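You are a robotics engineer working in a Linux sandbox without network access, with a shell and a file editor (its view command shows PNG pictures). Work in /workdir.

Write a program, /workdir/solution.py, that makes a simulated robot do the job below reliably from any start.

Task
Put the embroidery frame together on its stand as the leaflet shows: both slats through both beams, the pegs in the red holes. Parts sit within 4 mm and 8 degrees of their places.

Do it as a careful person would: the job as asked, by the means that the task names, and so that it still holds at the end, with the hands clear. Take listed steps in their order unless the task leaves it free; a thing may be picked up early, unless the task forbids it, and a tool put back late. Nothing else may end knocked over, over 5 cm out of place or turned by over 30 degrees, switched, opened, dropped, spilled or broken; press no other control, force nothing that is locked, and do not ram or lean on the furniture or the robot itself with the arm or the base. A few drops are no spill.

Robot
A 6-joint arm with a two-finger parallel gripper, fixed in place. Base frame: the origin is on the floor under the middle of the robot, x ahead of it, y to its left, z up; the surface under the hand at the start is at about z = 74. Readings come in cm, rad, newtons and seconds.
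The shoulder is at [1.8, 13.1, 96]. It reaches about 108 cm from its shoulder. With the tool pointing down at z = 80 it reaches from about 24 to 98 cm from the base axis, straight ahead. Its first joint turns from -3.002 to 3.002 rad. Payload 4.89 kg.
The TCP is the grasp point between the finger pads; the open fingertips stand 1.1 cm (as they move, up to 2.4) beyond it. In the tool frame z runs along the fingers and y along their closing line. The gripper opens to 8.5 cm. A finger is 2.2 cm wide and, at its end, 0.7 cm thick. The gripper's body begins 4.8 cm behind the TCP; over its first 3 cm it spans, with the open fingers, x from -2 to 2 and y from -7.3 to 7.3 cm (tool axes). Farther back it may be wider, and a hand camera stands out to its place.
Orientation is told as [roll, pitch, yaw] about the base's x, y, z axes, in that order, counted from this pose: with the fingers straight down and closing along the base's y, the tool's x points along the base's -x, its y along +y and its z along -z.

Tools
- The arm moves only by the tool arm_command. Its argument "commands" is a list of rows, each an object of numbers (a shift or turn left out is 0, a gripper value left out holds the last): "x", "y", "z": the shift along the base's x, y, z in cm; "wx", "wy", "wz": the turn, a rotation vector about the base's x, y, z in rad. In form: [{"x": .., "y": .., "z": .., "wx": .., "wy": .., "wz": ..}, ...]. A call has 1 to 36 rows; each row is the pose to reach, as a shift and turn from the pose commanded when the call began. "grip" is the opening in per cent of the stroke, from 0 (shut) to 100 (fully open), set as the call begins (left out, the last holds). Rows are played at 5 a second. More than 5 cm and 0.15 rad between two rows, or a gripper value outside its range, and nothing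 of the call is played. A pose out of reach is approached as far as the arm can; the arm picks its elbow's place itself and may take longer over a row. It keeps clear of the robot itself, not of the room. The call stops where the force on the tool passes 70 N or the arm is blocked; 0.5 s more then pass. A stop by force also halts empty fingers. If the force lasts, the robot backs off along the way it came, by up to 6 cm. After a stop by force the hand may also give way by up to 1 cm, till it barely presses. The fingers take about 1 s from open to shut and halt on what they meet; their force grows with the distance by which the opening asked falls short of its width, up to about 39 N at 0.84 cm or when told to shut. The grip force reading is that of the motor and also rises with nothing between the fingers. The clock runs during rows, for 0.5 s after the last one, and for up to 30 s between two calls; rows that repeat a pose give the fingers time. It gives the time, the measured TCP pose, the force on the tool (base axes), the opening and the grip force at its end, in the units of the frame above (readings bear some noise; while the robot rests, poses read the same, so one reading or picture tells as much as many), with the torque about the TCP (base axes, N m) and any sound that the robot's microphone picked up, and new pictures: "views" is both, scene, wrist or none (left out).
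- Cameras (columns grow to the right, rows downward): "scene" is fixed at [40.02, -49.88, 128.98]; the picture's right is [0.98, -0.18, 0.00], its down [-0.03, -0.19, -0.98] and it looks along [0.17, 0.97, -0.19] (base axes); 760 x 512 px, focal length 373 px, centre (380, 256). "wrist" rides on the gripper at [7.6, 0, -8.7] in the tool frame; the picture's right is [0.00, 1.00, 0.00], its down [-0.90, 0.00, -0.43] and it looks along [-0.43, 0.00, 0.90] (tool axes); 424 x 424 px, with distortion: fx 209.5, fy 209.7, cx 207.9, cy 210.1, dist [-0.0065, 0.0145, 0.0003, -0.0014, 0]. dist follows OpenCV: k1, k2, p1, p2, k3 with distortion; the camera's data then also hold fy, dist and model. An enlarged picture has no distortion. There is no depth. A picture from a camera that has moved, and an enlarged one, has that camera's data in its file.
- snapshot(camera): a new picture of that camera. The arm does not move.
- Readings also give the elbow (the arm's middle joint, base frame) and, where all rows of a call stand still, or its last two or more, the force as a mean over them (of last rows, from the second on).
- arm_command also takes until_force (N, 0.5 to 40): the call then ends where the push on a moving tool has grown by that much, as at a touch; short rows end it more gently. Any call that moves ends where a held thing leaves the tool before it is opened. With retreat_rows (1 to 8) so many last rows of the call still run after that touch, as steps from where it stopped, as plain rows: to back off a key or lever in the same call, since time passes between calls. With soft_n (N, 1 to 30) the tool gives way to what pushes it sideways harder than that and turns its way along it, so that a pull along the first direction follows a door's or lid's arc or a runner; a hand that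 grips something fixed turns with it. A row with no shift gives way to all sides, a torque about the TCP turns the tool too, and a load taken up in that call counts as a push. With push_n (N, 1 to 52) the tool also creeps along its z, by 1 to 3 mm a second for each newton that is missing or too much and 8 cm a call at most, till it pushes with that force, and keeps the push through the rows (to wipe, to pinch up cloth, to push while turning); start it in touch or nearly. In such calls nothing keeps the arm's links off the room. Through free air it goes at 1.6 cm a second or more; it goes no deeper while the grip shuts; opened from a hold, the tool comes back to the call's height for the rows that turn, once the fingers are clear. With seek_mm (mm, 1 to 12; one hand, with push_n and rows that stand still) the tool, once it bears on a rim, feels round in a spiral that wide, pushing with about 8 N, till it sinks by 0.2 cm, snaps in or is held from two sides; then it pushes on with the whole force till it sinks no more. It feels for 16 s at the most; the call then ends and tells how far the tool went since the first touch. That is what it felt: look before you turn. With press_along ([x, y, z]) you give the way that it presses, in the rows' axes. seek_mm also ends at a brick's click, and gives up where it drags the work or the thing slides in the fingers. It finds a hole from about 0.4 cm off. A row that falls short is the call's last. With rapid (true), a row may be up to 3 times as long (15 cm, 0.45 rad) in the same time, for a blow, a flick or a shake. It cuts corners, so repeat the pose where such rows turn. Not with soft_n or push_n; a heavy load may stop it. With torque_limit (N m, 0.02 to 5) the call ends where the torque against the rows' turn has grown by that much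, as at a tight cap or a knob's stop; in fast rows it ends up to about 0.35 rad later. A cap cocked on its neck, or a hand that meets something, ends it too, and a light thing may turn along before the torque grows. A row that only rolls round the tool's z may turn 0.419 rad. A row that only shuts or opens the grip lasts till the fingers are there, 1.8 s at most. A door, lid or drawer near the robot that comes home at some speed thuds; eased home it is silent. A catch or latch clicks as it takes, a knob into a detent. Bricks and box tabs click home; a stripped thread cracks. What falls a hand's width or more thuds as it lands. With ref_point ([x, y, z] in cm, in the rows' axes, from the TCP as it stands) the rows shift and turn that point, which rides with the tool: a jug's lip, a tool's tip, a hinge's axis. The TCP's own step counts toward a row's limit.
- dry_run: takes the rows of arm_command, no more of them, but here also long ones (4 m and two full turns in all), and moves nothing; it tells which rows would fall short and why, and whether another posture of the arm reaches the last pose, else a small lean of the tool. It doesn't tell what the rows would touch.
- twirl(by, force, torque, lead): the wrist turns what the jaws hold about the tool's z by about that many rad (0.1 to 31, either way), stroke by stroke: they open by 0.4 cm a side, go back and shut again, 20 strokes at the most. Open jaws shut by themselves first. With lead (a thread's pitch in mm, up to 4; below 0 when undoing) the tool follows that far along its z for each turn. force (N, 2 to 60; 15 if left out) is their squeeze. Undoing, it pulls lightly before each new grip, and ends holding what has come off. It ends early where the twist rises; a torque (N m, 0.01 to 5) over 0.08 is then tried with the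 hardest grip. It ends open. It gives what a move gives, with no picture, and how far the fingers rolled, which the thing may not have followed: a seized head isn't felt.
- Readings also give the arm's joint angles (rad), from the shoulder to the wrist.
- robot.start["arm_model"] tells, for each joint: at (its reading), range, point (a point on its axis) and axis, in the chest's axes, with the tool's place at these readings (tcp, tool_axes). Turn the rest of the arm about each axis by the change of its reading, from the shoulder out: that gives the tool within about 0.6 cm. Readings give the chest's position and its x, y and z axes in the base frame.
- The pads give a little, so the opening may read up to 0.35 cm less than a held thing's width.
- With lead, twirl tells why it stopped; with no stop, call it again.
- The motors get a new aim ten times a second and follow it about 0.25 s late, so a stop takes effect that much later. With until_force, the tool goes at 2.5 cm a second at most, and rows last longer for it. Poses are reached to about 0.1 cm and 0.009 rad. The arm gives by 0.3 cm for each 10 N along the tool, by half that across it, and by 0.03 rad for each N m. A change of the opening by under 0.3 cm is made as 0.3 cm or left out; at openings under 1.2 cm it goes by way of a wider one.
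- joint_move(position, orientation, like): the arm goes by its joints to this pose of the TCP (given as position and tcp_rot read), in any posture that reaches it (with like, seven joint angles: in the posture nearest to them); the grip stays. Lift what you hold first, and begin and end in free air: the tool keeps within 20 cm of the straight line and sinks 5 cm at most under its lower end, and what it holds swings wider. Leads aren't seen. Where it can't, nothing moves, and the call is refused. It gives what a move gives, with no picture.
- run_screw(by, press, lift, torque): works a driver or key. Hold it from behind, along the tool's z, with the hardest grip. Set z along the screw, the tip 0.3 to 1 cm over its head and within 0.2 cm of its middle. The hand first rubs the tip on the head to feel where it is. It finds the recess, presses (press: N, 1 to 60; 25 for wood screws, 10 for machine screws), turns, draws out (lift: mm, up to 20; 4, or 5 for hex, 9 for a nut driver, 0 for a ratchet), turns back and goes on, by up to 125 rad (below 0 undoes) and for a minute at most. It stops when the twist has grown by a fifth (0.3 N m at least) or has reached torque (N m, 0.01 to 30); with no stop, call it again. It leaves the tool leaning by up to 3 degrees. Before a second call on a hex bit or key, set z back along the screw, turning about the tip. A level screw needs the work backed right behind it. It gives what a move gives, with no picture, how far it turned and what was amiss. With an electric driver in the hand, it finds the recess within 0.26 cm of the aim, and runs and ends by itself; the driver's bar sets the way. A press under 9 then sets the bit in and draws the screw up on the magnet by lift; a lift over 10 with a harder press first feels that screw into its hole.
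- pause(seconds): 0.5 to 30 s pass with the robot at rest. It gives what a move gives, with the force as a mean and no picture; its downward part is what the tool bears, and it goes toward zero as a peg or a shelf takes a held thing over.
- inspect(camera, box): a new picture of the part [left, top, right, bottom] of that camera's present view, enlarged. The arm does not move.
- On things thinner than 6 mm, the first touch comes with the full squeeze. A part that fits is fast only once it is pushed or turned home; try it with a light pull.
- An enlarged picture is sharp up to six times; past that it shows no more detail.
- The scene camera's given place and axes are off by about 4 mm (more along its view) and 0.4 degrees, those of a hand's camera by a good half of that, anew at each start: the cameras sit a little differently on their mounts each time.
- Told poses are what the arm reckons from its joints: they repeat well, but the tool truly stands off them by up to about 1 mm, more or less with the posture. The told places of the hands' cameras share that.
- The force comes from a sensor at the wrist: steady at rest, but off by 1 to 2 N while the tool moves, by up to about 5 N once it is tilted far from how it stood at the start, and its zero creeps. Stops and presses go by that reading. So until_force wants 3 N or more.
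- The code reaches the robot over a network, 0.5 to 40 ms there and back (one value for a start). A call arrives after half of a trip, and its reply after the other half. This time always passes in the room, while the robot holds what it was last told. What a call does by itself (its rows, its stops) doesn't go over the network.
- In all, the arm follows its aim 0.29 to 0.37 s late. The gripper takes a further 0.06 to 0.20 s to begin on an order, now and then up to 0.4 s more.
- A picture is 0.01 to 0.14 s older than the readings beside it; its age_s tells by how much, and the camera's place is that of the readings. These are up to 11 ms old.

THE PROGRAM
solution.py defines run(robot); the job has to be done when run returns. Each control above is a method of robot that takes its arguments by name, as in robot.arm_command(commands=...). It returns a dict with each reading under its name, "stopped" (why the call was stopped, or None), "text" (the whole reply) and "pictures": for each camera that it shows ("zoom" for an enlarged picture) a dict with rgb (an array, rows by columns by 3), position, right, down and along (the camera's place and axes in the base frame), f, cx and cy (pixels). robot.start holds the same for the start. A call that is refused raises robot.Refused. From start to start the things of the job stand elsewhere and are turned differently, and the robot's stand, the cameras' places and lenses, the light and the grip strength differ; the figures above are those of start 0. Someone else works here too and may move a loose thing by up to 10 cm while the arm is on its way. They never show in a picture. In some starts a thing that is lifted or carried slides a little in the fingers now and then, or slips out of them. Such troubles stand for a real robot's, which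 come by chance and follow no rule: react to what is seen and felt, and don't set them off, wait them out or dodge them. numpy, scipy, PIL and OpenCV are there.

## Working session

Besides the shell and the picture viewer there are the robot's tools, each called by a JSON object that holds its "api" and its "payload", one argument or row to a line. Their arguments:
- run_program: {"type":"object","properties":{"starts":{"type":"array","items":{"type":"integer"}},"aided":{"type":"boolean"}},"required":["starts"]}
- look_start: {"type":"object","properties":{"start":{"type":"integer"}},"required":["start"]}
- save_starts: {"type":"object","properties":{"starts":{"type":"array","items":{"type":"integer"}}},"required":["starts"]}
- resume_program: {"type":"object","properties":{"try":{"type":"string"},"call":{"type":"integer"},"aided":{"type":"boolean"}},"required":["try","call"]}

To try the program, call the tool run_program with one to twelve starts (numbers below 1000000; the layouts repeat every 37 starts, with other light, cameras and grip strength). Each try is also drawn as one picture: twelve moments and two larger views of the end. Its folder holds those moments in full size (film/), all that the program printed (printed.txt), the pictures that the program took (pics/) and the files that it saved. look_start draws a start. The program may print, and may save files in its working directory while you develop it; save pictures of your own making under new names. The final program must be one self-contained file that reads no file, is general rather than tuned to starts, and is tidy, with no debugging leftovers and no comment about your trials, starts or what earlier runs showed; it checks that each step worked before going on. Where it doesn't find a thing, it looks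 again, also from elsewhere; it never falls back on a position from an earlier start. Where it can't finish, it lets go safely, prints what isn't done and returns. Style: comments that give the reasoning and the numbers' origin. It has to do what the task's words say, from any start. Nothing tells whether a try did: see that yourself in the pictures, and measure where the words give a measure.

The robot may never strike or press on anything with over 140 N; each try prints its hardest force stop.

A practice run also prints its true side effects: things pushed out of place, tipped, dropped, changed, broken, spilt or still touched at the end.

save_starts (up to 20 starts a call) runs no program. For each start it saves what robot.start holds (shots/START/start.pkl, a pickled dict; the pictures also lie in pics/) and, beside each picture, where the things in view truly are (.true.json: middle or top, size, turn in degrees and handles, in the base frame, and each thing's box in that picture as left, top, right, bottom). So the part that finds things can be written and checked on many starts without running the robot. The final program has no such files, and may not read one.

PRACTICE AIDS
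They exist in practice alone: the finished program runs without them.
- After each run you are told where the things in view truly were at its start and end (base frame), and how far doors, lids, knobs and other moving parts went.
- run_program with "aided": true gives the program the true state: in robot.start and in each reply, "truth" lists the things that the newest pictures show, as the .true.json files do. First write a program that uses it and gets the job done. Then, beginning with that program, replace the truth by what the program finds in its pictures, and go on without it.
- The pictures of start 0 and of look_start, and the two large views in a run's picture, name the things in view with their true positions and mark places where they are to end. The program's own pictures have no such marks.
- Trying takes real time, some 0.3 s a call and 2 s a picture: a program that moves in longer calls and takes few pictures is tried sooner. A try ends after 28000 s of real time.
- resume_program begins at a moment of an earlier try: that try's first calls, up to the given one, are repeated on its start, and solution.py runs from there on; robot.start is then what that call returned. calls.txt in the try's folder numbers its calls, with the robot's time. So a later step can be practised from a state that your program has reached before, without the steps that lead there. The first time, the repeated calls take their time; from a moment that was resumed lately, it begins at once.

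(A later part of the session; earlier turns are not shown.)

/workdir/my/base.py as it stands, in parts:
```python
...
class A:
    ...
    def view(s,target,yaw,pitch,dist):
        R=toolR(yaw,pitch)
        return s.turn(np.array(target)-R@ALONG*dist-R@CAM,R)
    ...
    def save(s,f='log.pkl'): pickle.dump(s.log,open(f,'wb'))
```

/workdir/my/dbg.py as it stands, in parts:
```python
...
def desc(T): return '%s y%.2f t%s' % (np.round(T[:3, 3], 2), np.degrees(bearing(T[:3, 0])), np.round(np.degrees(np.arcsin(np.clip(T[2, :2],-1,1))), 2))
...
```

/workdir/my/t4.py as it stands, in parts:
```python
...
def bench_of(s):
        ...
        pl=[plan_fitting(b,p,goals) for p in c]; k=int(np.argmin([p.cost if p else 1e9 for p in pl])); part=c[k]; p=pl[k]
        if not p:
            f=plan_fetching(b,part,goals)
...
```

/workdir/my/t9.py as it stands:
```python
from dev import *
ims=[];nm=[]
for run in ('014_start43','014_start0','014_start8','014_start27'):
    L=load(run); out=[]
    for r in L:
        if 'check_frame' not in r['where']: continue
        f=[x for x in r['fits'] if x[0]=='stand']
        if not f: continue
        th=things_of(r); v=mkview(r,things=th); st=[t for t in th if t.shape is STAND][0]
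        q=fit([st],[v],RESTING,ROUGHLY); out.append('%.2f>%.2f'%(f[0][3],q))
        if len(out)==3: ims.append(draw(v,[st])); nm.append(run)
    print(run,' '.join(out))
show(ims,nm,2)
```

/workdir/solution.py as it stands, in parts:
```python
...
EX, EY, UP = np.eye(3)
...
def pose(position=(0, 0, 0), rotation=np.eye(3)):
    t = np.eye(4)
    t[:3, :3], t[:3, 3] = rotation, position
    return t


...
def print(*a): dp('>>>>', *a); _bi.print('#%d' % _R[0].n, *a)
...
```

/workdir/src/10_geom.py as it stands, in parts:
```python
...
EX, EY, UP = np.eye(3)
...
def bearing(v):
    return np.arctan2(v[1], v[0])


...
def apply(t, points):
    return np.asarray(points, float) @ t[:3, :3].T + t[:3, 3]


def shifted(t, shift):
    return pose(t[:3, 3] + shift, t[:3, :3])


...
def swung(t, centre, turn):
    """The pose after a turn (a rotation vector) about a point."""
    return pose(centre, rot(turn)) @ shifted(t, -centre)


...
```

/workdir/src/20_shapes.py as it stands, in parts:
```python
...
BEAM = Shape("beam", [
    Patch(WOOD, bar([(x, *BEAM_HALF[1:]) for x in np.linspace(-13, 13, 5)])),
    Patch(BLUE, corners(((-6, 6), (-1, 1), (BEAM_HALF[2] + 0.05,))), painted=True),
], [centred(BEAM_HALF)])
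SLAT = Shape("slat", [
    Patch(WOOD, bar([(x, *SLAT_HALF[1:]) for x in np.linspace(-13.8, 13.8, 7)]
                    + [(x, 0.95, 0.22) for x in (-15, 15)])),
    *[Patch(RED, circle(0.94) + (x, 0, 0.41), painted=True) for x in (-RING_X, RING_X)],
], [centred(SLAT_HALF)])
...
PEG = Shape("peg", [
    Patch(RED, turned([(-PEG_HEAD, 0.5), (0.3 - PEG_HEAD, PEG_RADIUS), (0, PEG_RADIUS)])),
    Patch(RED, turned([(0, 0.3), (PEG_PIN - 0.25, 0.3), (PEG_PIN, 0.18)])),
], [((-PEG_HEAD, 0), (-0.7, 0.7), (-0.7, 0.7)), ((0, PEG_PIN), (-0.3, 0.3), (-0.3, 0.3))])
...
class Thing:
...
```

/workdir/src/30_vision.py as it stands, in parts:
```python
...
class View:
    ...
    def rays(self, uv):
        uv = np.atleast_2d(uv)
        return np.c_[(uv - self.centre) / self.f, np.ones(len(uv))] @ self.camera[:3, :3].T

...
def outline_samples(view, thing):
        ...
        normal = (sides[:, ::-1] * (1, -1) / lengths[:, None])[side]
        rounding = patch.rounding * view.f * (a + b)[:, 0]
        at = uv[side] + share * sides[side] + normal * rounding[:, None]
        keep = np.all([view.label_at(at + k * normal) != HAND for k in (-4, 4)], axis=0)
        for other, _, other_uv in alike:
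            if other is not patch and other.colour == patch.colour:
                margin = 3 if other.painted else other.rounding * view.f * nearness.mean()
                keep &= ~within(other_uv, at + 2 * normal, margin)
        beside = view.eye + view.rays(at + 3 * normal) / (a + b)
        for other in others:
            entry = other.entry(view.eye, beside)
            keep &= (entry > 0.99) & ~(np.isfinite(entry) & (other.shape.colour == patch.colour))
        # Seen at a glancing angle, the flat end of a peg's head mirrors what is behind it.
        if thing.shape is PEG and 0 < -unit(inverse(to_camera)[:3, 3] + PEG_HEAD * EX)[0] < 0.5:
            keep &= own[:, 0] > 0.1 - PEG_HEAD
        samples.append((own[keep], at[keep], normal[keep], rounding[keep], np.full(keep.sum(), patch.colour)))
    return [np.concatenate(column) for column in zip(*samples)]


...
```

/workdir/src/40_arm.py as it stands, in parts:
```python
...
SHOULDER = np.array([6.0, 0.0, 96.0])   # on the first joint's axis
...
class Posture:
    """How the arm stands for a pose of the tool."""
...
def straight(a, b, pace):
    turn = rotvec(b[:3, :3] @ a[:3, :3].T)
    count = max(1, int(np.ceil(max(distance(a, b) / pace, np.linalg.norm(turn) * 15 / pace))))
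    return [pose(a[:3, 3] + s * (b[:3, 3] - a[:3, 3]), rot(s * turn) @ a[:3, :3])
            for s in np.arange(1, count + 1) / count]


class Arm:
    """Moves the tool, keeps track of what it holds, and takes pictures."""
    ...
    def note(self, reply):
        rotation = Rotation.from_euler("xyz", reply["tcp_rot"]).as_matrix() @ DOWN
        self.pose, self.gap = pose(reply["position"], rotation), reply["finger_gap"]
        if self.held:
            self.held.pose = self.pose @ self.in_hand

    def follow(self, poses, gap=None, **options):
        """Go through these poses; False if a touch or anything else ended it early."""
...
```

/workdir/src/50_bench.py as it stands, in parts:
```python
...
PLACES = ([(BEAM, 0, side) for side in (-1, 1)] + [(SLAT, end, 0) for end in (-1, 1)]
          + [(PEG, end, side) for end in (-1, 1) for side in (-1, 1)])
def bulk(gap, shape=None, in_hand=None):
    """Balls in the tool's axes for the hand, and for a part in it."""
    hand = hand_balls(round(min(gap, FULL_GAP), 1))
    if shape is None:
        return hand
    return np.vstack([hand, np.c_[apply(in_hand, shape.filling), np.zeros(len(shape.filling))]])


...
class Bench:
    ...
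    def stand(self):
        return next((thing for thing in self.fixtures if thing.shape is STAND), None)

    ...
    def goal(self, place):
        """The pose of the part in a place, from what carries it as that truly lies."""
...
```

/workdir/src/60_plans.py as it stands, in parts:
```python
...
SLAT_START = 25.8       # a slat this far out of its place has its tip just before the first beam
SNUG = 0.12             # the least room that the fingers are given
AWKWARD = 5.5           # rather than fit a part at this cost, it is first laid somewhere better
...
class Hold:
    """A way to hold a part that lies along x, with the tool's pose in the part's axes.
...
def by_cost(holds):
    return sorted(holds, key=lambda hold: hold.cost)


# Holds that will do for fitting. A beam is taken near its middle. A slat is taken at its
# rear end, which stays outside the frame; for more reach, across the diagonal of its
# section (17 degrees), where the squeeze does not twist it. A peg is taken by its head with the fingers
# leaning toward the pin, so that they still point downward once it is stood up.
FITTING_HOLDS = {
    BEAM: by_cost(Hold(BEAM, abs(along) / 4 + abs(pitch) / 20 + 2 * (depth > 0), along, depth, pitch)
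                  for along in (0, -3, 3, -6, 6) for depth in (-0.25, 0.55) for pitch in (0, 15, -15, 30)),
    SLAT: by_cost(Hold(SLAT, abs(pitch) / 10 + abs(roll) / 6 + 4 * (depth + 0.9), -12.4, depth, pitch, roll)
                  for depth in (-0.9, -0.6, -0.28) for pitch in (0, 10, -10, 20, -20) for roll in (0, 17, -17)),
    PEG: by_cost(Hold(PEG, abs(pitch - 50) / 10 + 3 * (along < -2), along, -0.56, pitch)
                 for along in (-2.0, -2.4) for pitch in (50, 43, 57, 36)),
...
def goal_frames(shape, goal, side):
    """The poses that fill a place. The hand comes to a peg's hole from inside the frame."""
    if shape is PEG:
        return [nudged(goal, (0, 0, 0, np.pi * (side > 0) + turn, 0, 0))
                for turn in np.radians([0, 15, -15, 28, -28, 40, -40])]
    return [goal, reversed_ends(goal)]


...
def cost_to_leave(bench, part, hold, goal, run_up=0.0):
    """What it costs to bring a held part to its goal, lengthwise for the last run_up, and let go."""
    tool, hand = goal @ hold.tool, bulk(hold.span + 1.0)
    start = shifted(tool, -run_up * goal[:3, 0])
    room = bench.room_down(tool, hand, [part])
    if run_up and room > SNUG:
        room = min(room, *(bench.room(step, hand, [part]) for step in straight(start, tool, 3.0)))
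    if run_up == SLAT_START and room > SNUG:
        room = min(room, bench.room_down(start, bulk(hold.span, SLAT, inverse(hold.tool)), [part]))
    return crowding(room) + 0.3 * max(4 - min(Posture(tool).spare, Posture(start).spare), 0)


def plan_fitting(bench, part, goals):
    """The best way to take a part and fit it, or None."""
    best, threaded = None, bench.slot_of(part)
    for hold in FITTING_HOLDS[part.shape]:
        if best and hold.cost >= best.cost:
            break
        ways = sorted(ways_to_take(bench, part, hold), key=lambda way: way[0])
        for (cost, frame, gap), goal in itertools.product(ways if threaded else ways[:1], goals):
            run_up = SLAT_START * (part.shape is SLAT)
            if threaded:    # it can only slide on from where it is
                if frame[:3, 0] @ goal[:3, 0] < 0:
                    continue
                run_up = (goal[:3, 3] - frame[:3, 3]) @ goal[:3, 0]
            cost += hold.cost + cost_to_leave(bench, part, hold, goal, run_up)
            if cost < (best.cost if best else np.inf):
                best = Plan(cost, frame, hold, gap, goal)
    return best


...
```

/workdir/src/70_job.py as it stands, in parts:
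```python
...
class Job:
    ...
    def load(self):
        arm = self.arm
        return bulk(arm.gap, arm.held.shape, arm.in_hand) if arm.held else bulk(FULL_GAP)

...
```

View /workdir/my/s.png

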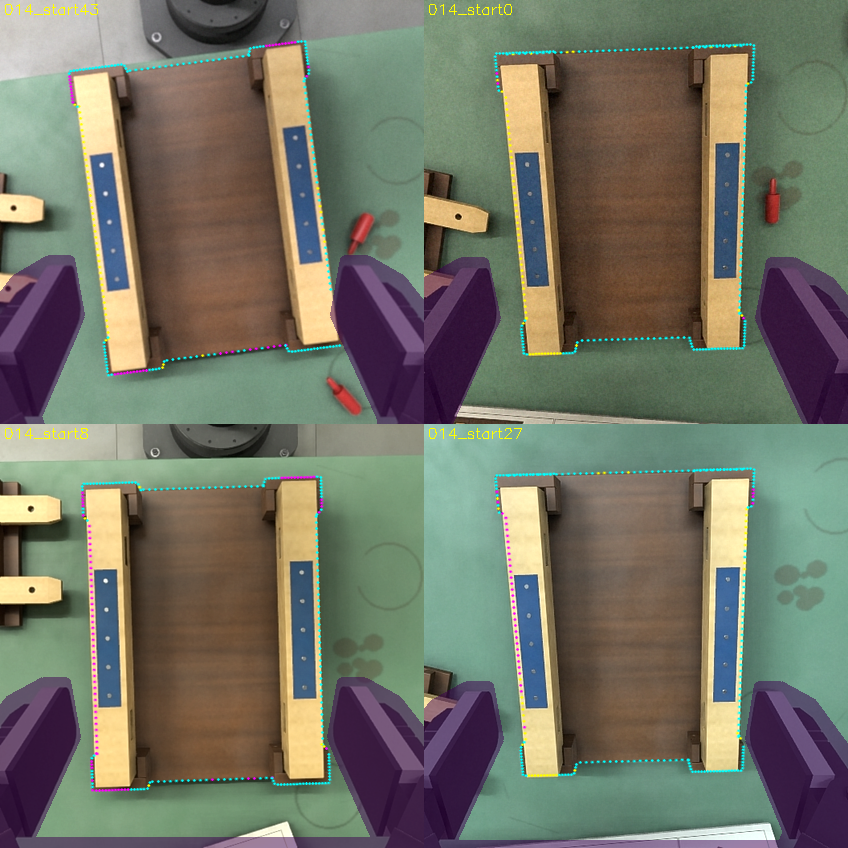

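```bash
cd /workdir && python - <<'E'
p='src/30_vision.py'; s=open(p).read()
s=s.replace("""        beside = view.eye + view.rays(at + 3 * normal) / (a + b)
        for other in others:
            entry = other.entry(view.eye, beside)
            keep &= (entry > 0.99) & ~(np.isfinite(entry) & (other.shape.colour == patch.colour))
""","""        inside, outside = (view.eye + view.rays(at + k * normal) / (a + b) for k in (-3, 3))
        for other in others:
            entry = other.entry(view.eye, outside)
            keep &= np.minimum(entry, other.entry(view.eye, inside)) > 0.99
            keep &= np.isinf(entry) | (other.shape.colour != patch.colour)
""")
open(p,'w').write(s)
E
cd my && python t9.py; cat t3.py | head -50
```

```text
014_start43 0.89>0.93 0.76>0.87 0.55>0.75 0.60>0.76 0.60>0.70 0.62>0.67 0.60>0.76 0.60>0.67 0.62>0.77 0.58>0.74
014_start0 0.82>0.97 0.69>0.95 0.72>0.94 0.72>0.96 0.69>0.93 0.62>0.95 0.63>0.95 0.59>0.95 0.65>0.97
014_start8 0.84>0.97 0.59>0.91 0.57>0.77 0.62>0.85 0.59>0.84 0.57>0.81 0.62>0.85 0.61>0.86 0.61>0.90 0.62>0.89
014_start27 0.74>0.94 0.63>0.91 0.56>0.89 0.70>0.90 0.54>0.89 0.54>0.85 0.44>0.88
from dev import *
import time
for run in sys.argv[1:]:
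    L=load(run)[1:]; lens=Lens(CAMERA); lens.balance=L[-1]['balance']
    V=[mkview(r,lens,[]) for r in L]
    t=time.time(); fx=find_fixtures(V); print(run,time.time()-t)
    for f in fx: print('  ',f.shape.name,desc(f.pose))
    ims=[]
    for v in V:
        t=time.time(); ps=find_parts(v,fx); print(' view',v.rec['n'],round(time.time()-t,2))
        for p in ps: print('  ',p.shape.name,desc(p.pose),round(p.share,2),p.slack[:3])
        ims.append(draw(v,fx+ps))
show(ims,'abcdef',4)
```

```bash
cd /workdir && cat src/10_geom.py src/20_shapes.py src/30_vision.py src/35_finding.py src/40_arm.py > solution.py && cat >> solution.py <<'E'
def run(robot):
    from PIL import Image
    arm = Arm(robot); start = arm.pose
    hi = shifted(start, 18 * UP - 8 * EX)
    arm.follow(straight(start, hi, 3))
    turned = swung(swung(hi, hi[:3, 3], -1.15 * start[:3, 1] * np.sign(np.cross(start[:3, 1], start[:3, 0])[2] * -1)), hi[:3, 3], -0.6 * UP)
    print(np.round(turned, 2))
    arm.follow(straight(hi, turned, 1.5))
    p = robot.snapshot(camera='scene')['pictures']['scene']
    c = turned[:3, 3] + 12 * turned[:3, 0] - p['position']
    u = p['cx'] + p['f'] * (c @ p['right']) / (c @ p['along']); v = p['cy'] + p['f'] * (c @ p['down']) / (c @ p['along'])
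    z = robot.inspect(camera='scene', box=[int(u - 90), int(max(v - 90, 0)), int(u + 90), int(max(v - 90, 0) + 180)])['pictures']['zoom']
    Image.fromarray(np.asarray(z['rgb'], np.uint8)).save('under.png')
E
grep -n "^ *7[0-2]\b" runs/014_start43/calls.txt | cut -c1-150
```

```text
70:70 151.9 s arm_command
71:71 157.8 s arm_command
72:72 161.0 s arm_command
```

{"api": "resume_program", "payload": {
  "try": "014_start43",
  "call": 70
}}

```text
start 43: the program ran to its end; ended at 158 s after 4 calls; force stops 0; side effects: slate slat0 is still touched; picture: runs/015_start43/film.png
truly, at the start (base frame, cm): frame stand middle [51.2, 35.0, 76.6], turned -45.0 degrees; frame beam middle [40.0, 52.8, 75.6], turned -45.0 degrees; frame beam middle [40.0, 66.2, 75.6], turned -44.0 degrees; frame slat middle [69.6, 9.7, 76.3], turned -56.0 degrees; frame slat middle [76.3, 14.1, 76.3], turned -56.0 degrees; frame peg middle [57.9, 58.2, 74.7], turned 170.0 degrees; frame peg middle [23.9, 76.4, 74.7], turned 51.0 degrees; frame peg middle [14.3, 56.0, 74.7], turned 53.0 degrees; frame peg middle [43.6, 49.3, 74.7], turned -78.0 degrees; slat rest middle [72.9, 11.9, 74.9], turned -56.0 degrees
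truly, at the end (base frame, cm): frame stand middle [51.2, 35.0, 76.6], turned -45.0 degrees; frame beam middle [45.2, 40.9, 79.6], turned -45.0 degrees; frame beam middle [57.3, 29.0, 79.6], turned 135.0 degrees; frame slat middle [54.7, 13.6, 115.6], turned -91.0 degrees; frame slat middle [76.3, 14.1, 76.3], turned -56.0 degrees; frame peg middle [57.9, 58.2, 74.7], turned 170.0 degrees; frame peg middle [23.9, 76.4, 74.7], turned 51.0 degrees; frame peg middle [14.3, 56.0, 74.7], turned 53.0 degrees; frame peg middle [43.6, 49.3, 74.7], turned -78.0 degrees; slat rest middle [72.9, 11.9, 74.9], turned -56.0 degrees
[[-1.0000e-02 -1.0000e+00 -1.0000e-02  5.4730e+01]
 [-4.1000e-01  1.0000e-02 -9.1000e-01  2.0070e+01]
 [ 9.1000e-01 -0.0000e+00 -4.1000e-01  1.0491e+02]
 [ 0.0000e+00  0.0000e+00  0.0000e+00  1.0000e+00]]
```

View /workdir/runs/015_start43/under.png

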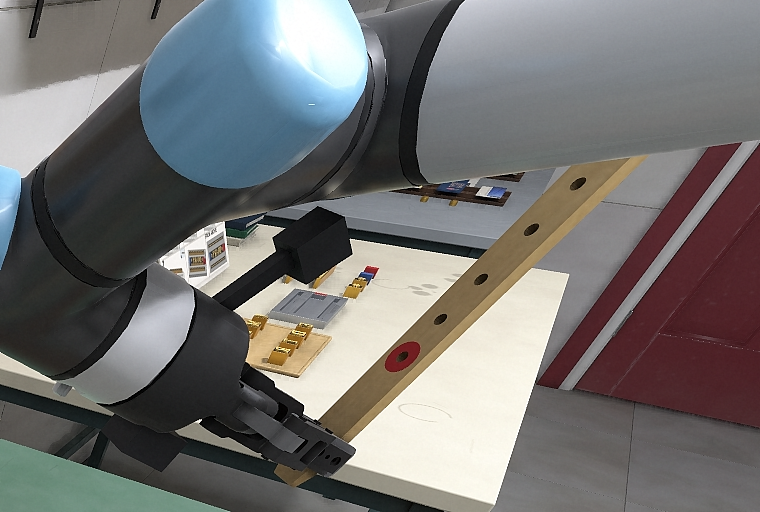

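```bash
cd /workdir && ls runs/015_start43/pics | tail -4; cat $(ls runs/015_start43/pics/*scene*.json | tail -1) | head -c 500; python -c "
import pickle
for s in range(37):
    p=pickle.load(open(f'shots/{s}/start.pkl','rb'))['pictures']['scene']; print(s,[round(float(x)) for x in p['position']],[round(float(x),1) for x in p['along']],end=' | ')
"
```

```text
094_scene.json
094_scene.png
095_zoom.json
095_zoom.png
{"position": [5.09, 65.0, 128.91], "right": [-0.0661, -0.9978, 0.0], "down": [-0.6982, 0.0462, -0.7144], "along": [0.7129, -0.0472, -0.6997], "f": 288.3, "cx": 380.0, "cy": 256.0, "age_s": 0.108}0 [40, -50, 129] [0.2, 1.0, -0.2] | 1 [5, 65, 145] [0.3, -0.3, -0.9] | 2 [5, 50, 145] [0.2, 0.1, -1.0] | 3 [22, 50, 129] [0.4, -0.2, -0.9] | 4 [40, 50, 145] [0.1, -0.2, -1.0] | 5 [5, 65, 145] [0.5, -0.3, -0.8] | 6 [5, 50, 129] [0.6, -0.0, -0.8] | 7 [22, 50, 129] [0.4, -0.2, -0.9] | 8 [5, 50, 145] [0.1, -0.2, -1.0] | 9 [5, 50, 145] [0.5, -0.3, -0.8] | 10 [22, 65, 145] [0.3, -0.4, -0.9] | 11 [40, 65, 129] [-0.2, -0.2, -1.0] | 12 [5, -65, 145] [0.1, 0.9, -0.5] | 13 [22, -50, 145] [0.5, 0.7, -0.5] | 14 [5, 50, 145] [0.7, -0.0, -0.8] | 15 [5, 50, 145] [0.6, 0.2, -0.8] | 16 [5, -50, 145] [0.0, 0.8, -0.6] | 17 [22, 50, 145] [0.6, 0.0, -0.8] | 18 [22, 65, 145] [0.5, 0.0, -0.9] | 19 [40, -65, 145] [0.1, 1.0, -0.3] | 20 [5, 65, 129] [0.4, -0.4, -0.8] | 21 [5, 65, 129] [0.5, -0.2, -0.9] | 22 [5, -65, 145] [0.3, 0.9, -0.5] | 23 [22, -65, 129] [-0.2, 0.8, -0.5] | 24 [22, 50, 145] [0.6, 0.1, -0.8] | 25 [5, 65, 129] [0.6, -0.4, -0.7] | 26 [5, 65, 129] [0.8, -0.0, -0.6] | 27 [22, -50, 129] [0.6, 0.7, -0.4] | 28 [22, -50, 145] [0.5, 0.3, -0.8] | 29 [22, 65, 145] [0.2, -0.0, -1.0] | 30 [5, 65, 145] [0.5, 0.1, -0.9] | 31 [40, -50, 145] [0.3, 0.7, -0.7] | 32 [5, -50, 145] [0.5, 0.9, -0.1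] | 33 [5, 65, 129] [0.6, -0.2, -0.8] | 34 [40, 65, 145] [-0.1, -0.1, -1.0] | 35 [22, 65, 145] [0.1, -0.5, -0.8] | 36 [22, 50, 129] [0.4, 0.3, -0.9] | 
```

```bash
cd /workdir && python - <<'E'
s=open('solution.py').read()
s=s.replace("18 * UP - 8 * EX","30 * UP - 16 * EX + 14 * EY").replace("-1.15 * start","1.35 * start").replace("-0.6 * UP)","0.0 * UP)").replace("+ 12 * turned","+ 8 * turned").replace('90','120').replace('180','240')
open('solution.py.new','w').write(open('solution.py').read().split('def run(robot)')[0]+'def run(robot)'+s.split('def run(robot)')[1])
E
mv solution.py.new solution.py; tail -12 solution.py
```

```text
    from PIL import Image
    arm = Arm(robot); start = arm.pose
    hi = shifted(start, 30 * UP - 16 * EX + 14 * EY)
    arm.follow(straight(start, hi, 3))
    turned = swung(swung(hi, hi[:3, 3], 1.35 * start[:3, 1] * np.sign(np.cross(start[:3, 1], start[:3, 0])[2] * -1)), hi[:3, 3], 0.0 * UP)
    print(np.round(turned, 2))
    arm.follow(straight(hi, turned, 1.5))
    p = robot.snapshot(camera='scene')['pictures']['scene']
    c = turned[:3, 3] + 8 * turned[:3, 0] - p['position']
    u = p['cx'] + p['f'] * (c @ p['right']) / (c @ p['along']); v = p['cy'] + p['f'] * (c @ p['down']) / (c @ p['along'])
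    z = robot.inspect(camera='scene', box=[int(u - 120), int(max(v - 120, 0)), int(u + 120), int(max(v - 120, 0) + 240)])['pictures']['zoom']
    Image.fromarray(np.asarray(z['rgb'], np.uint8)).save('under.png')
```

{"api": "resume_program", "payload": {
  "try": "014_start43",
  "call": 70
}}

```text
start 43: the program ran to its end; ended at 159 s after 4 calls; force stops 0; side effects: slate slat0 is still touched; picture: runs/016_start43/film.png
truly, at the start (base frame, cm): frame stand middle [51.2, 35.0, 76.6], turned -45.0 degrees; frame beam middle [40.0, 52.8, 75.6], turned -45.0 degrees; frame beam middle [40.0, 66.2, 75.6], turned -44.0 degrees; frame slat middle [69.6, 9.7, 76.3], turned -56.0 degrees; frame slat middle [76.3, 14.1, 76.3], turned -56.0 degrees; frame peg middle [57.9, 58.2, 74.7], turned 170.0 degrees; frame peg middle [23.9, 76.4, 74.7], turned 51.0 degrees; frame peg middle [14.3, 56.0, 74.7], turned 53.0 degrees; frame peg middle [43.6, 49.3, 74.7], turned -78.0 degrees; slat rest middle [72.9, 11.9, 74.9], turned -56.0 degrees
truly, at the end (base frame, cm): frame stand middle [51.2, 35.0, 76.6], turned -45.0 degrees; frame beam middle [45.2, 40.9, 79.6], turned -45.0 degrees; frame beam middle [57.3, 29.0, 79.6], turned 135.0 degrees; frame slat middle [47.4, 33.0, 104.5], turned -57.0 degrees; frame slat middle [76.3, 14.1, 76.3], turned -56.0 degrees; frame peg middle [57.9, 58.2, 74.7], turned 170.0 degrees; frame peg middle [23.9, 76.4, 74.7], turned 51.0 degrees; frame peg middle [14.3, 56.0, 74.7], turned 53.0 degrees; frame peg middle [43.6, 49.3, 74.7], turned -78.0 degrees
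[[  0.12  -0.83  -0.54  46.73]
 [ -0.18  -0.55   0.81  34.07]
 [ -0.98  -0.    -0.22 116.91]
 [  0.     0.     0.     1.  ]]
```

View /workdir/runs/016_start43/under.png

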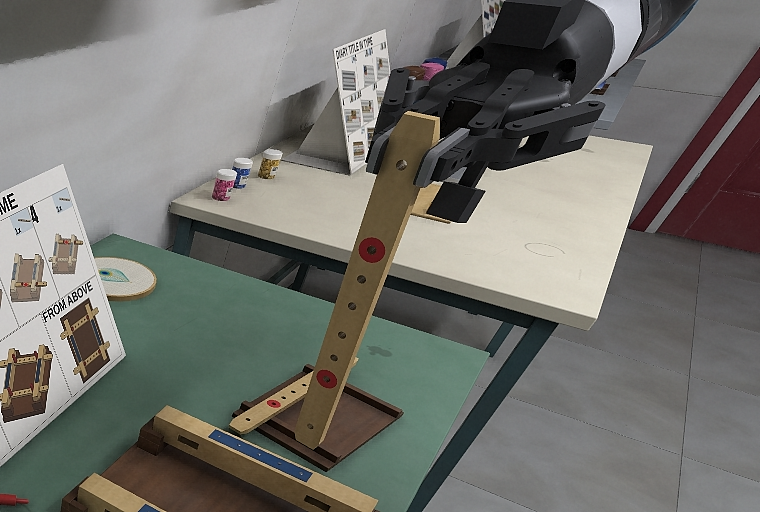

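```bash
cd /workdir && python - <<'E'
p='src/60_plans.py'; s=open(p).read()
s=s.replace("""SNUG = 0.12 ""","""SLAT_REAR = -12.4       # fingers that hold a slat here are still outside the frame when it is home
SNUG = 0.12 """)
s=s.replace("""# Holds that will do for fitting. A beam is taken near its middle. A slat is taken at its
# rear end, which stays outside the frame; for more reach, across the diagonal of its
# section (17 degrees), where the squeeze does not twist it. A peg is taken by its head with the fingers
# leaning toward the pin, so that they still point downward once it is stood up.
""","""# Holds that will do for fitting. A beam is taken near its middle. A slat is taken at its
# rear end; if that would start out of reach, farther forward, and the grip is shifted
# on the way. A peg is taken by its head with the fingers leaning toward the pin, so
# that they still point downward once it is stood up.
""")
s=s.replace("""    SLAT: by_cost(Hold(SLAT, abs(pitch) / 10 + abs(roll) / 6 + 4 * (depth + 0.9), -12.4, depth, pitch, roll)
                  for depth in (-0.9, -0.6, -0.28) for pitch in (0, 10, -10, 20, -20) for roll in (0, 17, -17)),
""","""    SLAT: by_cost(Hold(SLAT, abs(pitch) / 10 + 4 * (depth + 0.9) + (along > SLAT_REAR), along, depth, pitch)
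                  for along in (SLAT_REAR, -6) for depth in (-0.9, -0.6, -0.28) for pitch in (0, 10, -10, 20, -20, -28)),
""")
s=s.replace("""    tool, hand = goal @ hold.tool, bulk(hold.span + 1.0)
    start = shifted(tool, -run_up * goal[:3, 0])
""","""    hand, start = bulk(hold.span + 1.0), shifted(goal @ hold.tool, -run_up * goal[:3, 0])
    tool = shifted(goal @ hold.tool, (SLAT_REAR - hold.along) * bool(run_up) * goal[:3, 0])
""")
s=s.replace("""                if frame[:3, 0] @ goal[:3, 0] < 0:
                    continue
                run_up = (goal[:3, 3] - frame[:3, 3]) @ goal[:3, 0]
""","""                run_up = (goal[:3, 3] - frame[:3, 3]) @ goal[:3, 0]
                if frame[:3, 0] @ goal[:3, 0] < 0 or run_up < hold.along - SLAT_REAR - 1:
                    continue
""")
open(p,'w').write(s)
E
cd my && sed -i 's/        if not p:/        if not p or p.cost>=AWKWARD and shape is not PEG:/' t4.py && python t4.py 2 5 7 12 16 19 27 29 34 | cut -d'|' -f1,3,4
```

```text
2 7s b2.3 | s1.4 | s[c3.6 a-12 z[-0.3  0.  -0.9] g4.2] 
5 4s b1.0 | s1.4 | s2.5 
7 6s b0.0 | S FETCH c2.6 a0 z[ 0.   0.2 -1. ] g4.2 | S FETCH c5.5 a12 z[ 0.   0.5 -0.9] g4.2 
12 5s b0.0 | s1.4 | s2.1 
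16 3s b0.0 | s1.4 | s[c3.2 a-12 z[ 0.2  0.  -1. ] g4.2] 
19 2s b0.0 | s1.4 | s2.0 
27 15s b0.0 | s[c4.9 a-12 z[-0.5  0.  -0.9] g4.2] | S FETCH IMPOSSIBLE r99 
29 14s b0.0 | s1.4 | S FETCH IMPOSSIBLE r85 
34 3s b0.0 | s1.4 | s[c2.5 a-12 z[-0.2  0.  -1. ] g4.2] 
```

```bash
cd /workdir/my && cat > t10.py <<'E'
src=open('t4.py').read().split('for s in map')[0]; exec(src)
for s in (27,29,2,7):
    b=bench_of(s)
    for place in PLACES[:2]: b.fitted[place]=Thing(BEAM,b.goal(place))
    b.loose=[p for p in b.loose if p.shape is PEG]
    print(s,'stand',desc(b.stand.pose),np.degrees(bearing(b.stand.position-SHOULDER)))
    for place in PLACES[2:4]:
      for goal in goal_frames(SLAT,b.goal(place),0):
        if np.hypot(*(goal[:3,3]-SHOULDER)[:2])<np.hypot(*(b.stand.position-SHOULDER)[:2]): continue
        for along in (-12.4,-6,-3,0):
            o=[]
            for pitch in (0,-10,-20,-28):
                h=Hold(SLAT,0,along,-0.9,pitch); st=shifted(goal@h.tool,-SLAT_START*goal[:3,0]); P=Posture(st)
                o.append('%.1f(r%.1f)/%.1f'%(P.spare,P.roll,cost_to_leave(b,None,h,goal,SLAT_START)))
            print('  ',place[1],'%.0f'%np.degrees(bearing(goal[:3,0])),along,' '.join(o))
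E
python t10.py
```

```text
27 stand [64.7 55.  74. ] y44.00 t[0. 0.] 43.13615127521983
   1 134 -12.4 -4.8(r1.0)/inf -3.0(r1.0)/inf -1.4(r1.1)/inf -0.4(r1.1)/inf
   1 134 -6 -2.3(r1.1)/inf -0.8(r1.1)/inf 0.5(r1.1)/inf 1.4(r1.1)/2.0
   1 134 -3 -1.3(r1.1)/inf 0.1(r1.1)/inf 1.3(r1.2)/1.7 2.0(r1.2)/1.8
   1 134 0 -0.4(r1.1)/inf 0.9(r1.2)/inf 1.9(r1.2)/1.5 2.6(r1.2)/1.6
   1 -46 -12.4 -3.8(r-1.3)/inf -2.1(r-1.4)/inf -0.6(r-1.4)/inf 0.4(r-1.4)/inf
   1 -46 -6 -1.5(r-1.4)/inf -0.1(r-1.4)/inf 1.1(r-1.5)/inf 2.0(r-1.5)/1.8
   1 -46 -3 -0.6(r-1.4)/inf 0.7(r-1.5)/inf 1.8(r-1.5)/1.5 2.5(r-1.5)/1.7
   1 -46 0 0.3(r-1.4)/inf 1.4(r-1.5)/2.0 2.4(r-1.5)/1.4 3.0(r-1.6)/1.5
29 stand [67.4 53.4 74. ] y43.00 t[0. 0.] 41.013707156339095
   1 133 -12.4 -6.3(r1.0)/inf -4.4(r1.0)/inf -2.8(r1.1)/inf -1.7(r1.1)/inf
   1 133 -6 -3.8(r1.1)/inf -2.2(r1.1)/inf -0.8(r1.1)/inf 0.1(r1.1)/inf
   1 133 -3 -2.7(r1.1)/inf -1.2(r1.1)/inf 0.0(r1.2)/inf 0.8(r1.2)/inf
   1 133 0 -1.7(r1.1)/inf -0.4(r1.2)/inf 0.7(r1.2)/inf 1.4(r1.2)/2.0
   1 -47 -12.4 -4.0(r-1.3)/inf -2.4(r-1.4)/inf -1.0(r-1.4)/inf -0.0(r-1.4)/inf
   1 -47 -6 -1.9(r-1.4)/inf -0.5(r-1.4)/inf 0.6(r-1.5)/inf 1.4(r-1.5)/2.0
   1 -47 -3 -1.0(r-1.4)/inf 0.2(r-1.5)/inf 1.2(r-1.5)/inf 1.9(r-1.6)/1.9
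   1 -47 0 -0.2(r-1.5)/inf 0.9(r-1.5)/inf 1.7(r-1.6)/1.6 2.3(r-1.6)/1.7
2 stand [58.  59.1 74. ] y51.00 t[0. 0.] 48.65659400131735
   1 141 -12.4 -4.0(r1.0)/inf -2.1(r1.0)/inf -0.4(r1.0)/inf 0.7(r1.0)/inf
   1 141 -6 -1.4(r1.0)/inf 0.2(r1.1)/inf 1.7(r1.1)/1.6 2.6(r1.1)/1.7
   1 141 -3 -0.3(r1.1)/inf 1.2(r1.1)/inf 2.5(r1.1)/1.3 3.3(r1.1)/1.4
   1 141 0 0.7(r1.1)/inf 2.1(r1.1)/1.8 3.2(r1.2)/1.1 4.0(r1.2)/1.2
   1 -39 -12.4 -1.4(r-1.3)/inf 0.2(r-1.4)/inf 1.7(r-1.4)/1.6 2.7(r-1.4)/1.6
   1 -39 -6 0.8(r-1.4)/inf 2.2(r-1.4)/1.8 3.3(r-1.5)/1.1 4.1(r-1.5)/1.2
   1 -39 -3 1.7(r-1.4)/2.1 2.9(r-1.5)/1.5 3.9(r-1.5)/0.9 4.6(r-1.6)/1.2
   1 -39 0 2.5(r-1.5)/1.9 3.6(r-1.5)/1.3 4.5(r-1.6)/0.9 5.0(r-1.6)/1.2
7 stand [67.6 51.9 74. ] y48.00 t[0. 0.] 40.11522576350542
   1 138 -12.4 -8.6(r0.9)/inf -6.5(r1.0)/inf -4.6(r1.0)/inf -3.3(r1.0)/inf
   1 138 -6 -5.6(r1.0)/inf -3.7(r1.0)/inf -2.0(r1.0)/inf -0.9(r1.0)/inf
   1 138 -3 -4.4(r1.0)/inf -2.5(r1.0)/inf -1.0(r1.1)/inf 0.1(r1.1)/inf
   1 138 0 -3.2(r1.0)/inf -1.5(r1.1)/inf 0.0(r1.1)/inf 1.0(r1.1)/inf
   1 -42 -12.4 0.2(r-1.4)/inf 1.4(r-1.5)/2.0 2.5(r-1.5)/1.3 3.2(r-1.5)/1.5
   1 -42 -6 1.9(r-1.5)/2.1 2.8(r-1.5)/1.6 3.6(r-1.6)/1.0 4.1(r-1.6)/1.3
   1 -42 -3 2.5(r-1.5)/1.9 3.3(r-1.6)/1.4 3.9(r-1.6)/0.9 4.3(r-1.7)/1.3
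   1 -42 0 3.0(r-1.6)/1.7 3.7(r-1.6)/1.3 4.2(r-1.7)/0.9 4.4(r-1.7)/1.3
```

```bash
cd /workdir && cat src/10_geom.py src/20_shapes.py src/30_vision.py src/35_finding.py src/40_arm.py > solution.py && cat >> solution.py <<'E'
def run(robot):
    arm = Arm(robot); start = arm.pose; along, across = start[:3, 0], start[:3, 1]
    replies = []; note = arm.note
    def spy(r): note(r); replies.append(r)
    arm.note = spy
    def say(tag):
        r = replies[-1]; tip = apply(arm.pose, (26.2, 0, 0))[2] - apply(start, (26.2, 0, 0))[2]
        print(tag, 'tip %.2f' % tip, 'Fz %.1f' % r['contact_force'][2], 'T %.3f' % (np.array(r['torque']) @ across), r['stopped'] and r['stopped'][:30])
    hi = shifted(start, 3.0 * UP); arm.follow(straight(start, hi, 1)); hi = shifted(hi, 3.55 * along); arm.follow(straight(arm.aim, hi, 1)); say('hi')
    down = np.cross(along, -UP)
    for limit, pace in ((0.05, 0.004), (0.1, 0.004), (0.05, 0.008)):
        arm.follow([swung(hi, hi[:3, 3], pace * k * down) for k in range(1, int(0.08 / pace))], torque_limit=limit); say('limit %.2f' % limit)
        arm.follow(straight(arm.aim, hi, 1)); say('back')
    for h in (2.4, 2.2, 2.1, 2.0, 1.9, 1.8, 1.7, 1.6, 1.4, 1.2, 1.4, 1.6, 1.8, 2.0, 2.4):
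        arm.follow([shifted(hi, (h - 3) * UP)] * 2); say('step')
E
```

```text
(no output)
```

{"api": "resume_program", "payload": {
  "try": "014_start43",
  "call": 72
}}

```text
start 43: the program ran to its end; ended at 189 s after 23 calls; force stops 0; side effects: slate slat0 is still touched; picture: runs/017_start43/film.png
truly, at the start (base frame, cm): frame stand middle [51.2, 35.0, 76.6], turned -45.0 degrees; frame beam middle [40.0, 52.8, 75.6], turned -45.0 degrees; frame beam middle [40.0, 66.2, 75.6], turned -44.0 degrees; frame slat middle [69.6, 9.7, 76.3], turned -56.0 degrees; frame slat middle [76.3, 14.1, 76.3], turned -56.0 degrees; frame peg middle [57.9, 58.2, 74.7], turned 170.0 degrees; frame peg middle [23.9, 76.4, 74.7], turned 51.0 degrees; frame peg middle [14.3, 56.0, 74.7], turned 53.0 degrees; frame peg middle [43.6, 49.3, 74.7], turned -78.0 degrees; slat rest middle [72.9, 11.9, 74.9], turned -56.0 degrees
truly, at the end (base frame, cm): frame stand middle [51.2, 35.0, 76.6], turned -45.0 degrees; frame beam middle [45.2, 40.9, 79.6], turned -45.0 degrees; frame beam middle [57.3, 29.0, 79.6], turned 135.0 degrees; frame slat middle [61.3, 13.7, 82.2], turned 136.0 degrees; frame slat middle [76.3, 14.1, 76.3], turned -56.0 degrees; frame peg middle [57.9, 58.2, 74.7], turned 170.0 degrees; frame peg middle [23.9, 76.4, 74.7], turned 51.0 degrees; frame peg middle [14.3, 56.0, 74.7], turned 53.0 degrees; frame peg middle [43.6, 49.3, 74.7], turned -78.0 degrees; slat rest middle [72.9, 11.9, 74.9], turned -56.0 degrees
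hi tip 3.07 Fz -0.5 T 0.021 None
limit 0.05 tip 2.99 Fz -0.2 T 0.029 stopped in row 4: the torque g
back tip 3.08 Fz 0.2 T -0.020 None
limit 0.10 tip 2.94 Fz 0.1 T -0.054 stopped in row 4: the torque g
back tip 2.94 Fz -0.5 T 0.030 None
limit 0.05 tip 2.88 Fz -0.5 T 0.009 stopped in row 3: the torque g
back tip 3.00 Fz -0.3 T 0.037 None
step tip 2.69 Fz 0.6 T 0.327 None
step tip 2.47 Fz 0.5 T 0.306 None
step tip 2.40 Fz 0.6 T 0.278 None
step tip 2.22 Fz 0.2 T 0.177 None
step tip 2.16 Fz 0.8 T 0.227 None
step tip 2.07 Fz 1.1 T 0.284 None
step tip 1.98 Fz 1.5 T 0.312 None
step tip 1.87 Fz 1.4 T 0.297 None
step tip 1.64 Fz 0.9 T 0.192 None
step tip 1.52 Fz 1.0 T 0.234 None
step tip 1.51 Fz 0.5 T 0.072 None
step tip 1.47 Fz -0.5 T -0.162 None
step tip 1.68 Fz -0.6 T -0.127 None
step tip 1.93 Fz -0.4 T -0.070 None
step tip 2.34 Fz -1.0 T 0.030 None
```

```bash
cd /workdir && cat runs/017*/printed.txt
```

```text
hi tip 3.07 Fz -0.5 T 0.021 None
limit 0.05 tip 2.99 Fz -0.2 T 0.029 stopped in row 4: the torque g
back tip 3.08 Fz 0.2 T -0.020 None
limit 0.10 tip 2.94 Fz 0.1 T -0.054 stopped in row 4: the torque g
back tip 2.94 Fz -0.5 T 0.030 None
limit 0.05 tip 2.88 Fz -0.5 T 0.009 stopped in row 3: the torque g
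back tip 3.00 Fz -0.3 T 0.037 None
step tip 2.69 Fz 0.6 T 0.327 None
step tip 2.47 Fz 0.5 T 0.306 None
step tip 2.40 Fz 0.6 T 0.278 None
step tip 2.22 Fz 0.2 T 0.177 None
step tip 2.16 Fz 0.8 T 0.227 None
step tip 2.07 Fz 1.1 T 0.284 None
step tip 1.98 Fz 1.5 T 0.312 None
step tip 1.87 Fz 1.4 T 0.297 None
step tip 1.64 Fz 0.9 T 0.192 None
step tip 1.52 Fz 1.0 T 0.234 None
step tip 1.51 Fz 0.5 T 0.072 None
step tip 1.47 Fz -0.5 T -0.162 None
step tip 1.68 Fz -0.6 T -0.127 None
step tip 1.93 Fz -0.4 T -0.070 None
step tip 2.34 Fz -1.0 T 0.030 None
```

```bash
cd /workdir && python - <<'E'
s=open('solution.py').read().split("    hi = shifted(start, 3.0")[0]
s+='''    hi = shifted(start, 6.0 * UP); arm.follow(straight(start, hi, 1)); hi = shifted(hi, 3.55 * along); arm.follow(straight(arm.aim, hi, 1)); say('hi')
    for h in (5.4, 5.2, 5.0, 4.8, 5.0, 5.2, 5.4, 4.4, 3.4, 3.1, 2.8, 2.6, 2.4, 2.2, 2.0, 1.8, 1.6, 1.8, 2.0, 2.4):
        arm.follow([shifted(hi, (h - 6) * UP)] * 2); say('step %.1f z %.2f' % (h, arm.pose[2, 3] - start[2, 3]))
'''
open('solution.py','w').write(s)
E
```

```text
(no output)
```

{"api": "resume_program", "payload": {
  "try": "014_start43",
  "call": 72
}}

```text
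start 43: the program ran to its end; ended at 189 s after 22 calls; force stops 0; side effects: slate slat0 is still touched; picture: runs/018_start43/film.png
truly, at the start (base frame, cm): frame stand middle [51.2, 35.0, 76.6], turned -45.0 degrees; frame beam middle [40.0, 52.8, 75.6], turned -45.0 degrees; frame beam middle [40.0, 66.2, 75.6], turned -44.0 degrees; frame slat middle [69.6, 9.7, 76.3], turned -56.0 degrees; frame slat middle [76.3, 14.1, 76.3], turned -56.0 degrees; frame peg middle [57.9, 58.2, 74.7], turned 170.0 degrees; frame peg middle [23.9, 76.4, 74.7], turned 51.0 degrees; frame peg middle [14.3, 56.0, 74.7], turned 53.0 degrees; frame peg middle [43.6, 49.3, 74.7], turned -78.0 degrees; slat rest middle [72.9, 11.9, 74.9], turned -56.0 degrees
truly, at the end (base frame, cm): frame stand middle [51.2, 35.0, 76.6], turned -45.0 degrees; frame beam middle [45.2, 40.9, 79.6], turned -45.0 degrees; frame beam middle [57.3, 29.0, 79.6], turned 135.0 degrees; frame slat middle [61.3, 13.7, 82.1], turned 136.0 degrees; frame slat middle [76.3, 14.1, 76.3], turned -56.0 degrees; frame peg middle [57.9, 58.2, 74.7], turned 170.0 degrees; frame peg middle [23.9, 76.4, 74.7], turned 51.0 degrees; frame peg middle [14.3, 56.0, 74.7], turned 53.0 degrees; frame peg middle [43.6, 49.3, 74.7], turned -78.0 degrees; slat rest middle [72.9, 11.9, 74.9], turned -56.0 degrees
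hi tip 6.05 Fz -0.8 T -0.036 None
step 5.4 z 5.34 tip 5.42 Fz 0.8 T -0.042 None
step 5.2 z 5.14 tip 5.22 Fz 0.3 T 0.043 None
step 5.0 z 4.91 tip 4.99 Fz -0.5 T 0.002 None
step 4.8 z 4.81 tip 4.89 Fz 0.0 T -0.055 None
step 5.0 z 4.98 tip 5.06 Fz 0.0 T 0.015 None
step 5.2 z 5.18 tip 5.31 Fz -0.3 T -0.012 None
step 5.4 z 5.35 tip 5.48 Fz -0.8 T -0.019 None
step 4.4 z 4.40 tip 4.48 Fz -0.2 T 0.087 None
step 3.4 z 3.37 tip 3.45 Fz -0.7 T -0.050 None
step 3.1 z 3.06 tip 3.19 Fz -0.7 T -0.014 None
step 2.8 z 2.77 tip 2.90 Fz -0.2 T -0.120 None
step 2.6 z 2.53 tip 2.66 Fz -0.2 T -0.162 None
step 2.4 z 2.33 tip 2.46 Fz -0.1 T -0.084 None
step 2.2 z 2.22 tip 2.35 Fz -0.1 T -0.091 None
step 2.0 z 2.01 tip 2.14 Fz -0.1 T -0.084 None
step 1.8 z 1.81 tip 2.05 Fz 0.6 T 0.271 None
step 1.6 z 1.64 tip 1.80 Fz 1.0 T 0.221 None
step 1.8 z 1.73 tip 1.73 Fz -0.7 T -0.140 None
step 2.0 z 1.92 tip 2.05 Fz 0.2 T 0.022 None
step 2.4 z 2.32 tip 2.45 Fz -0.7 T 0.016 None
```

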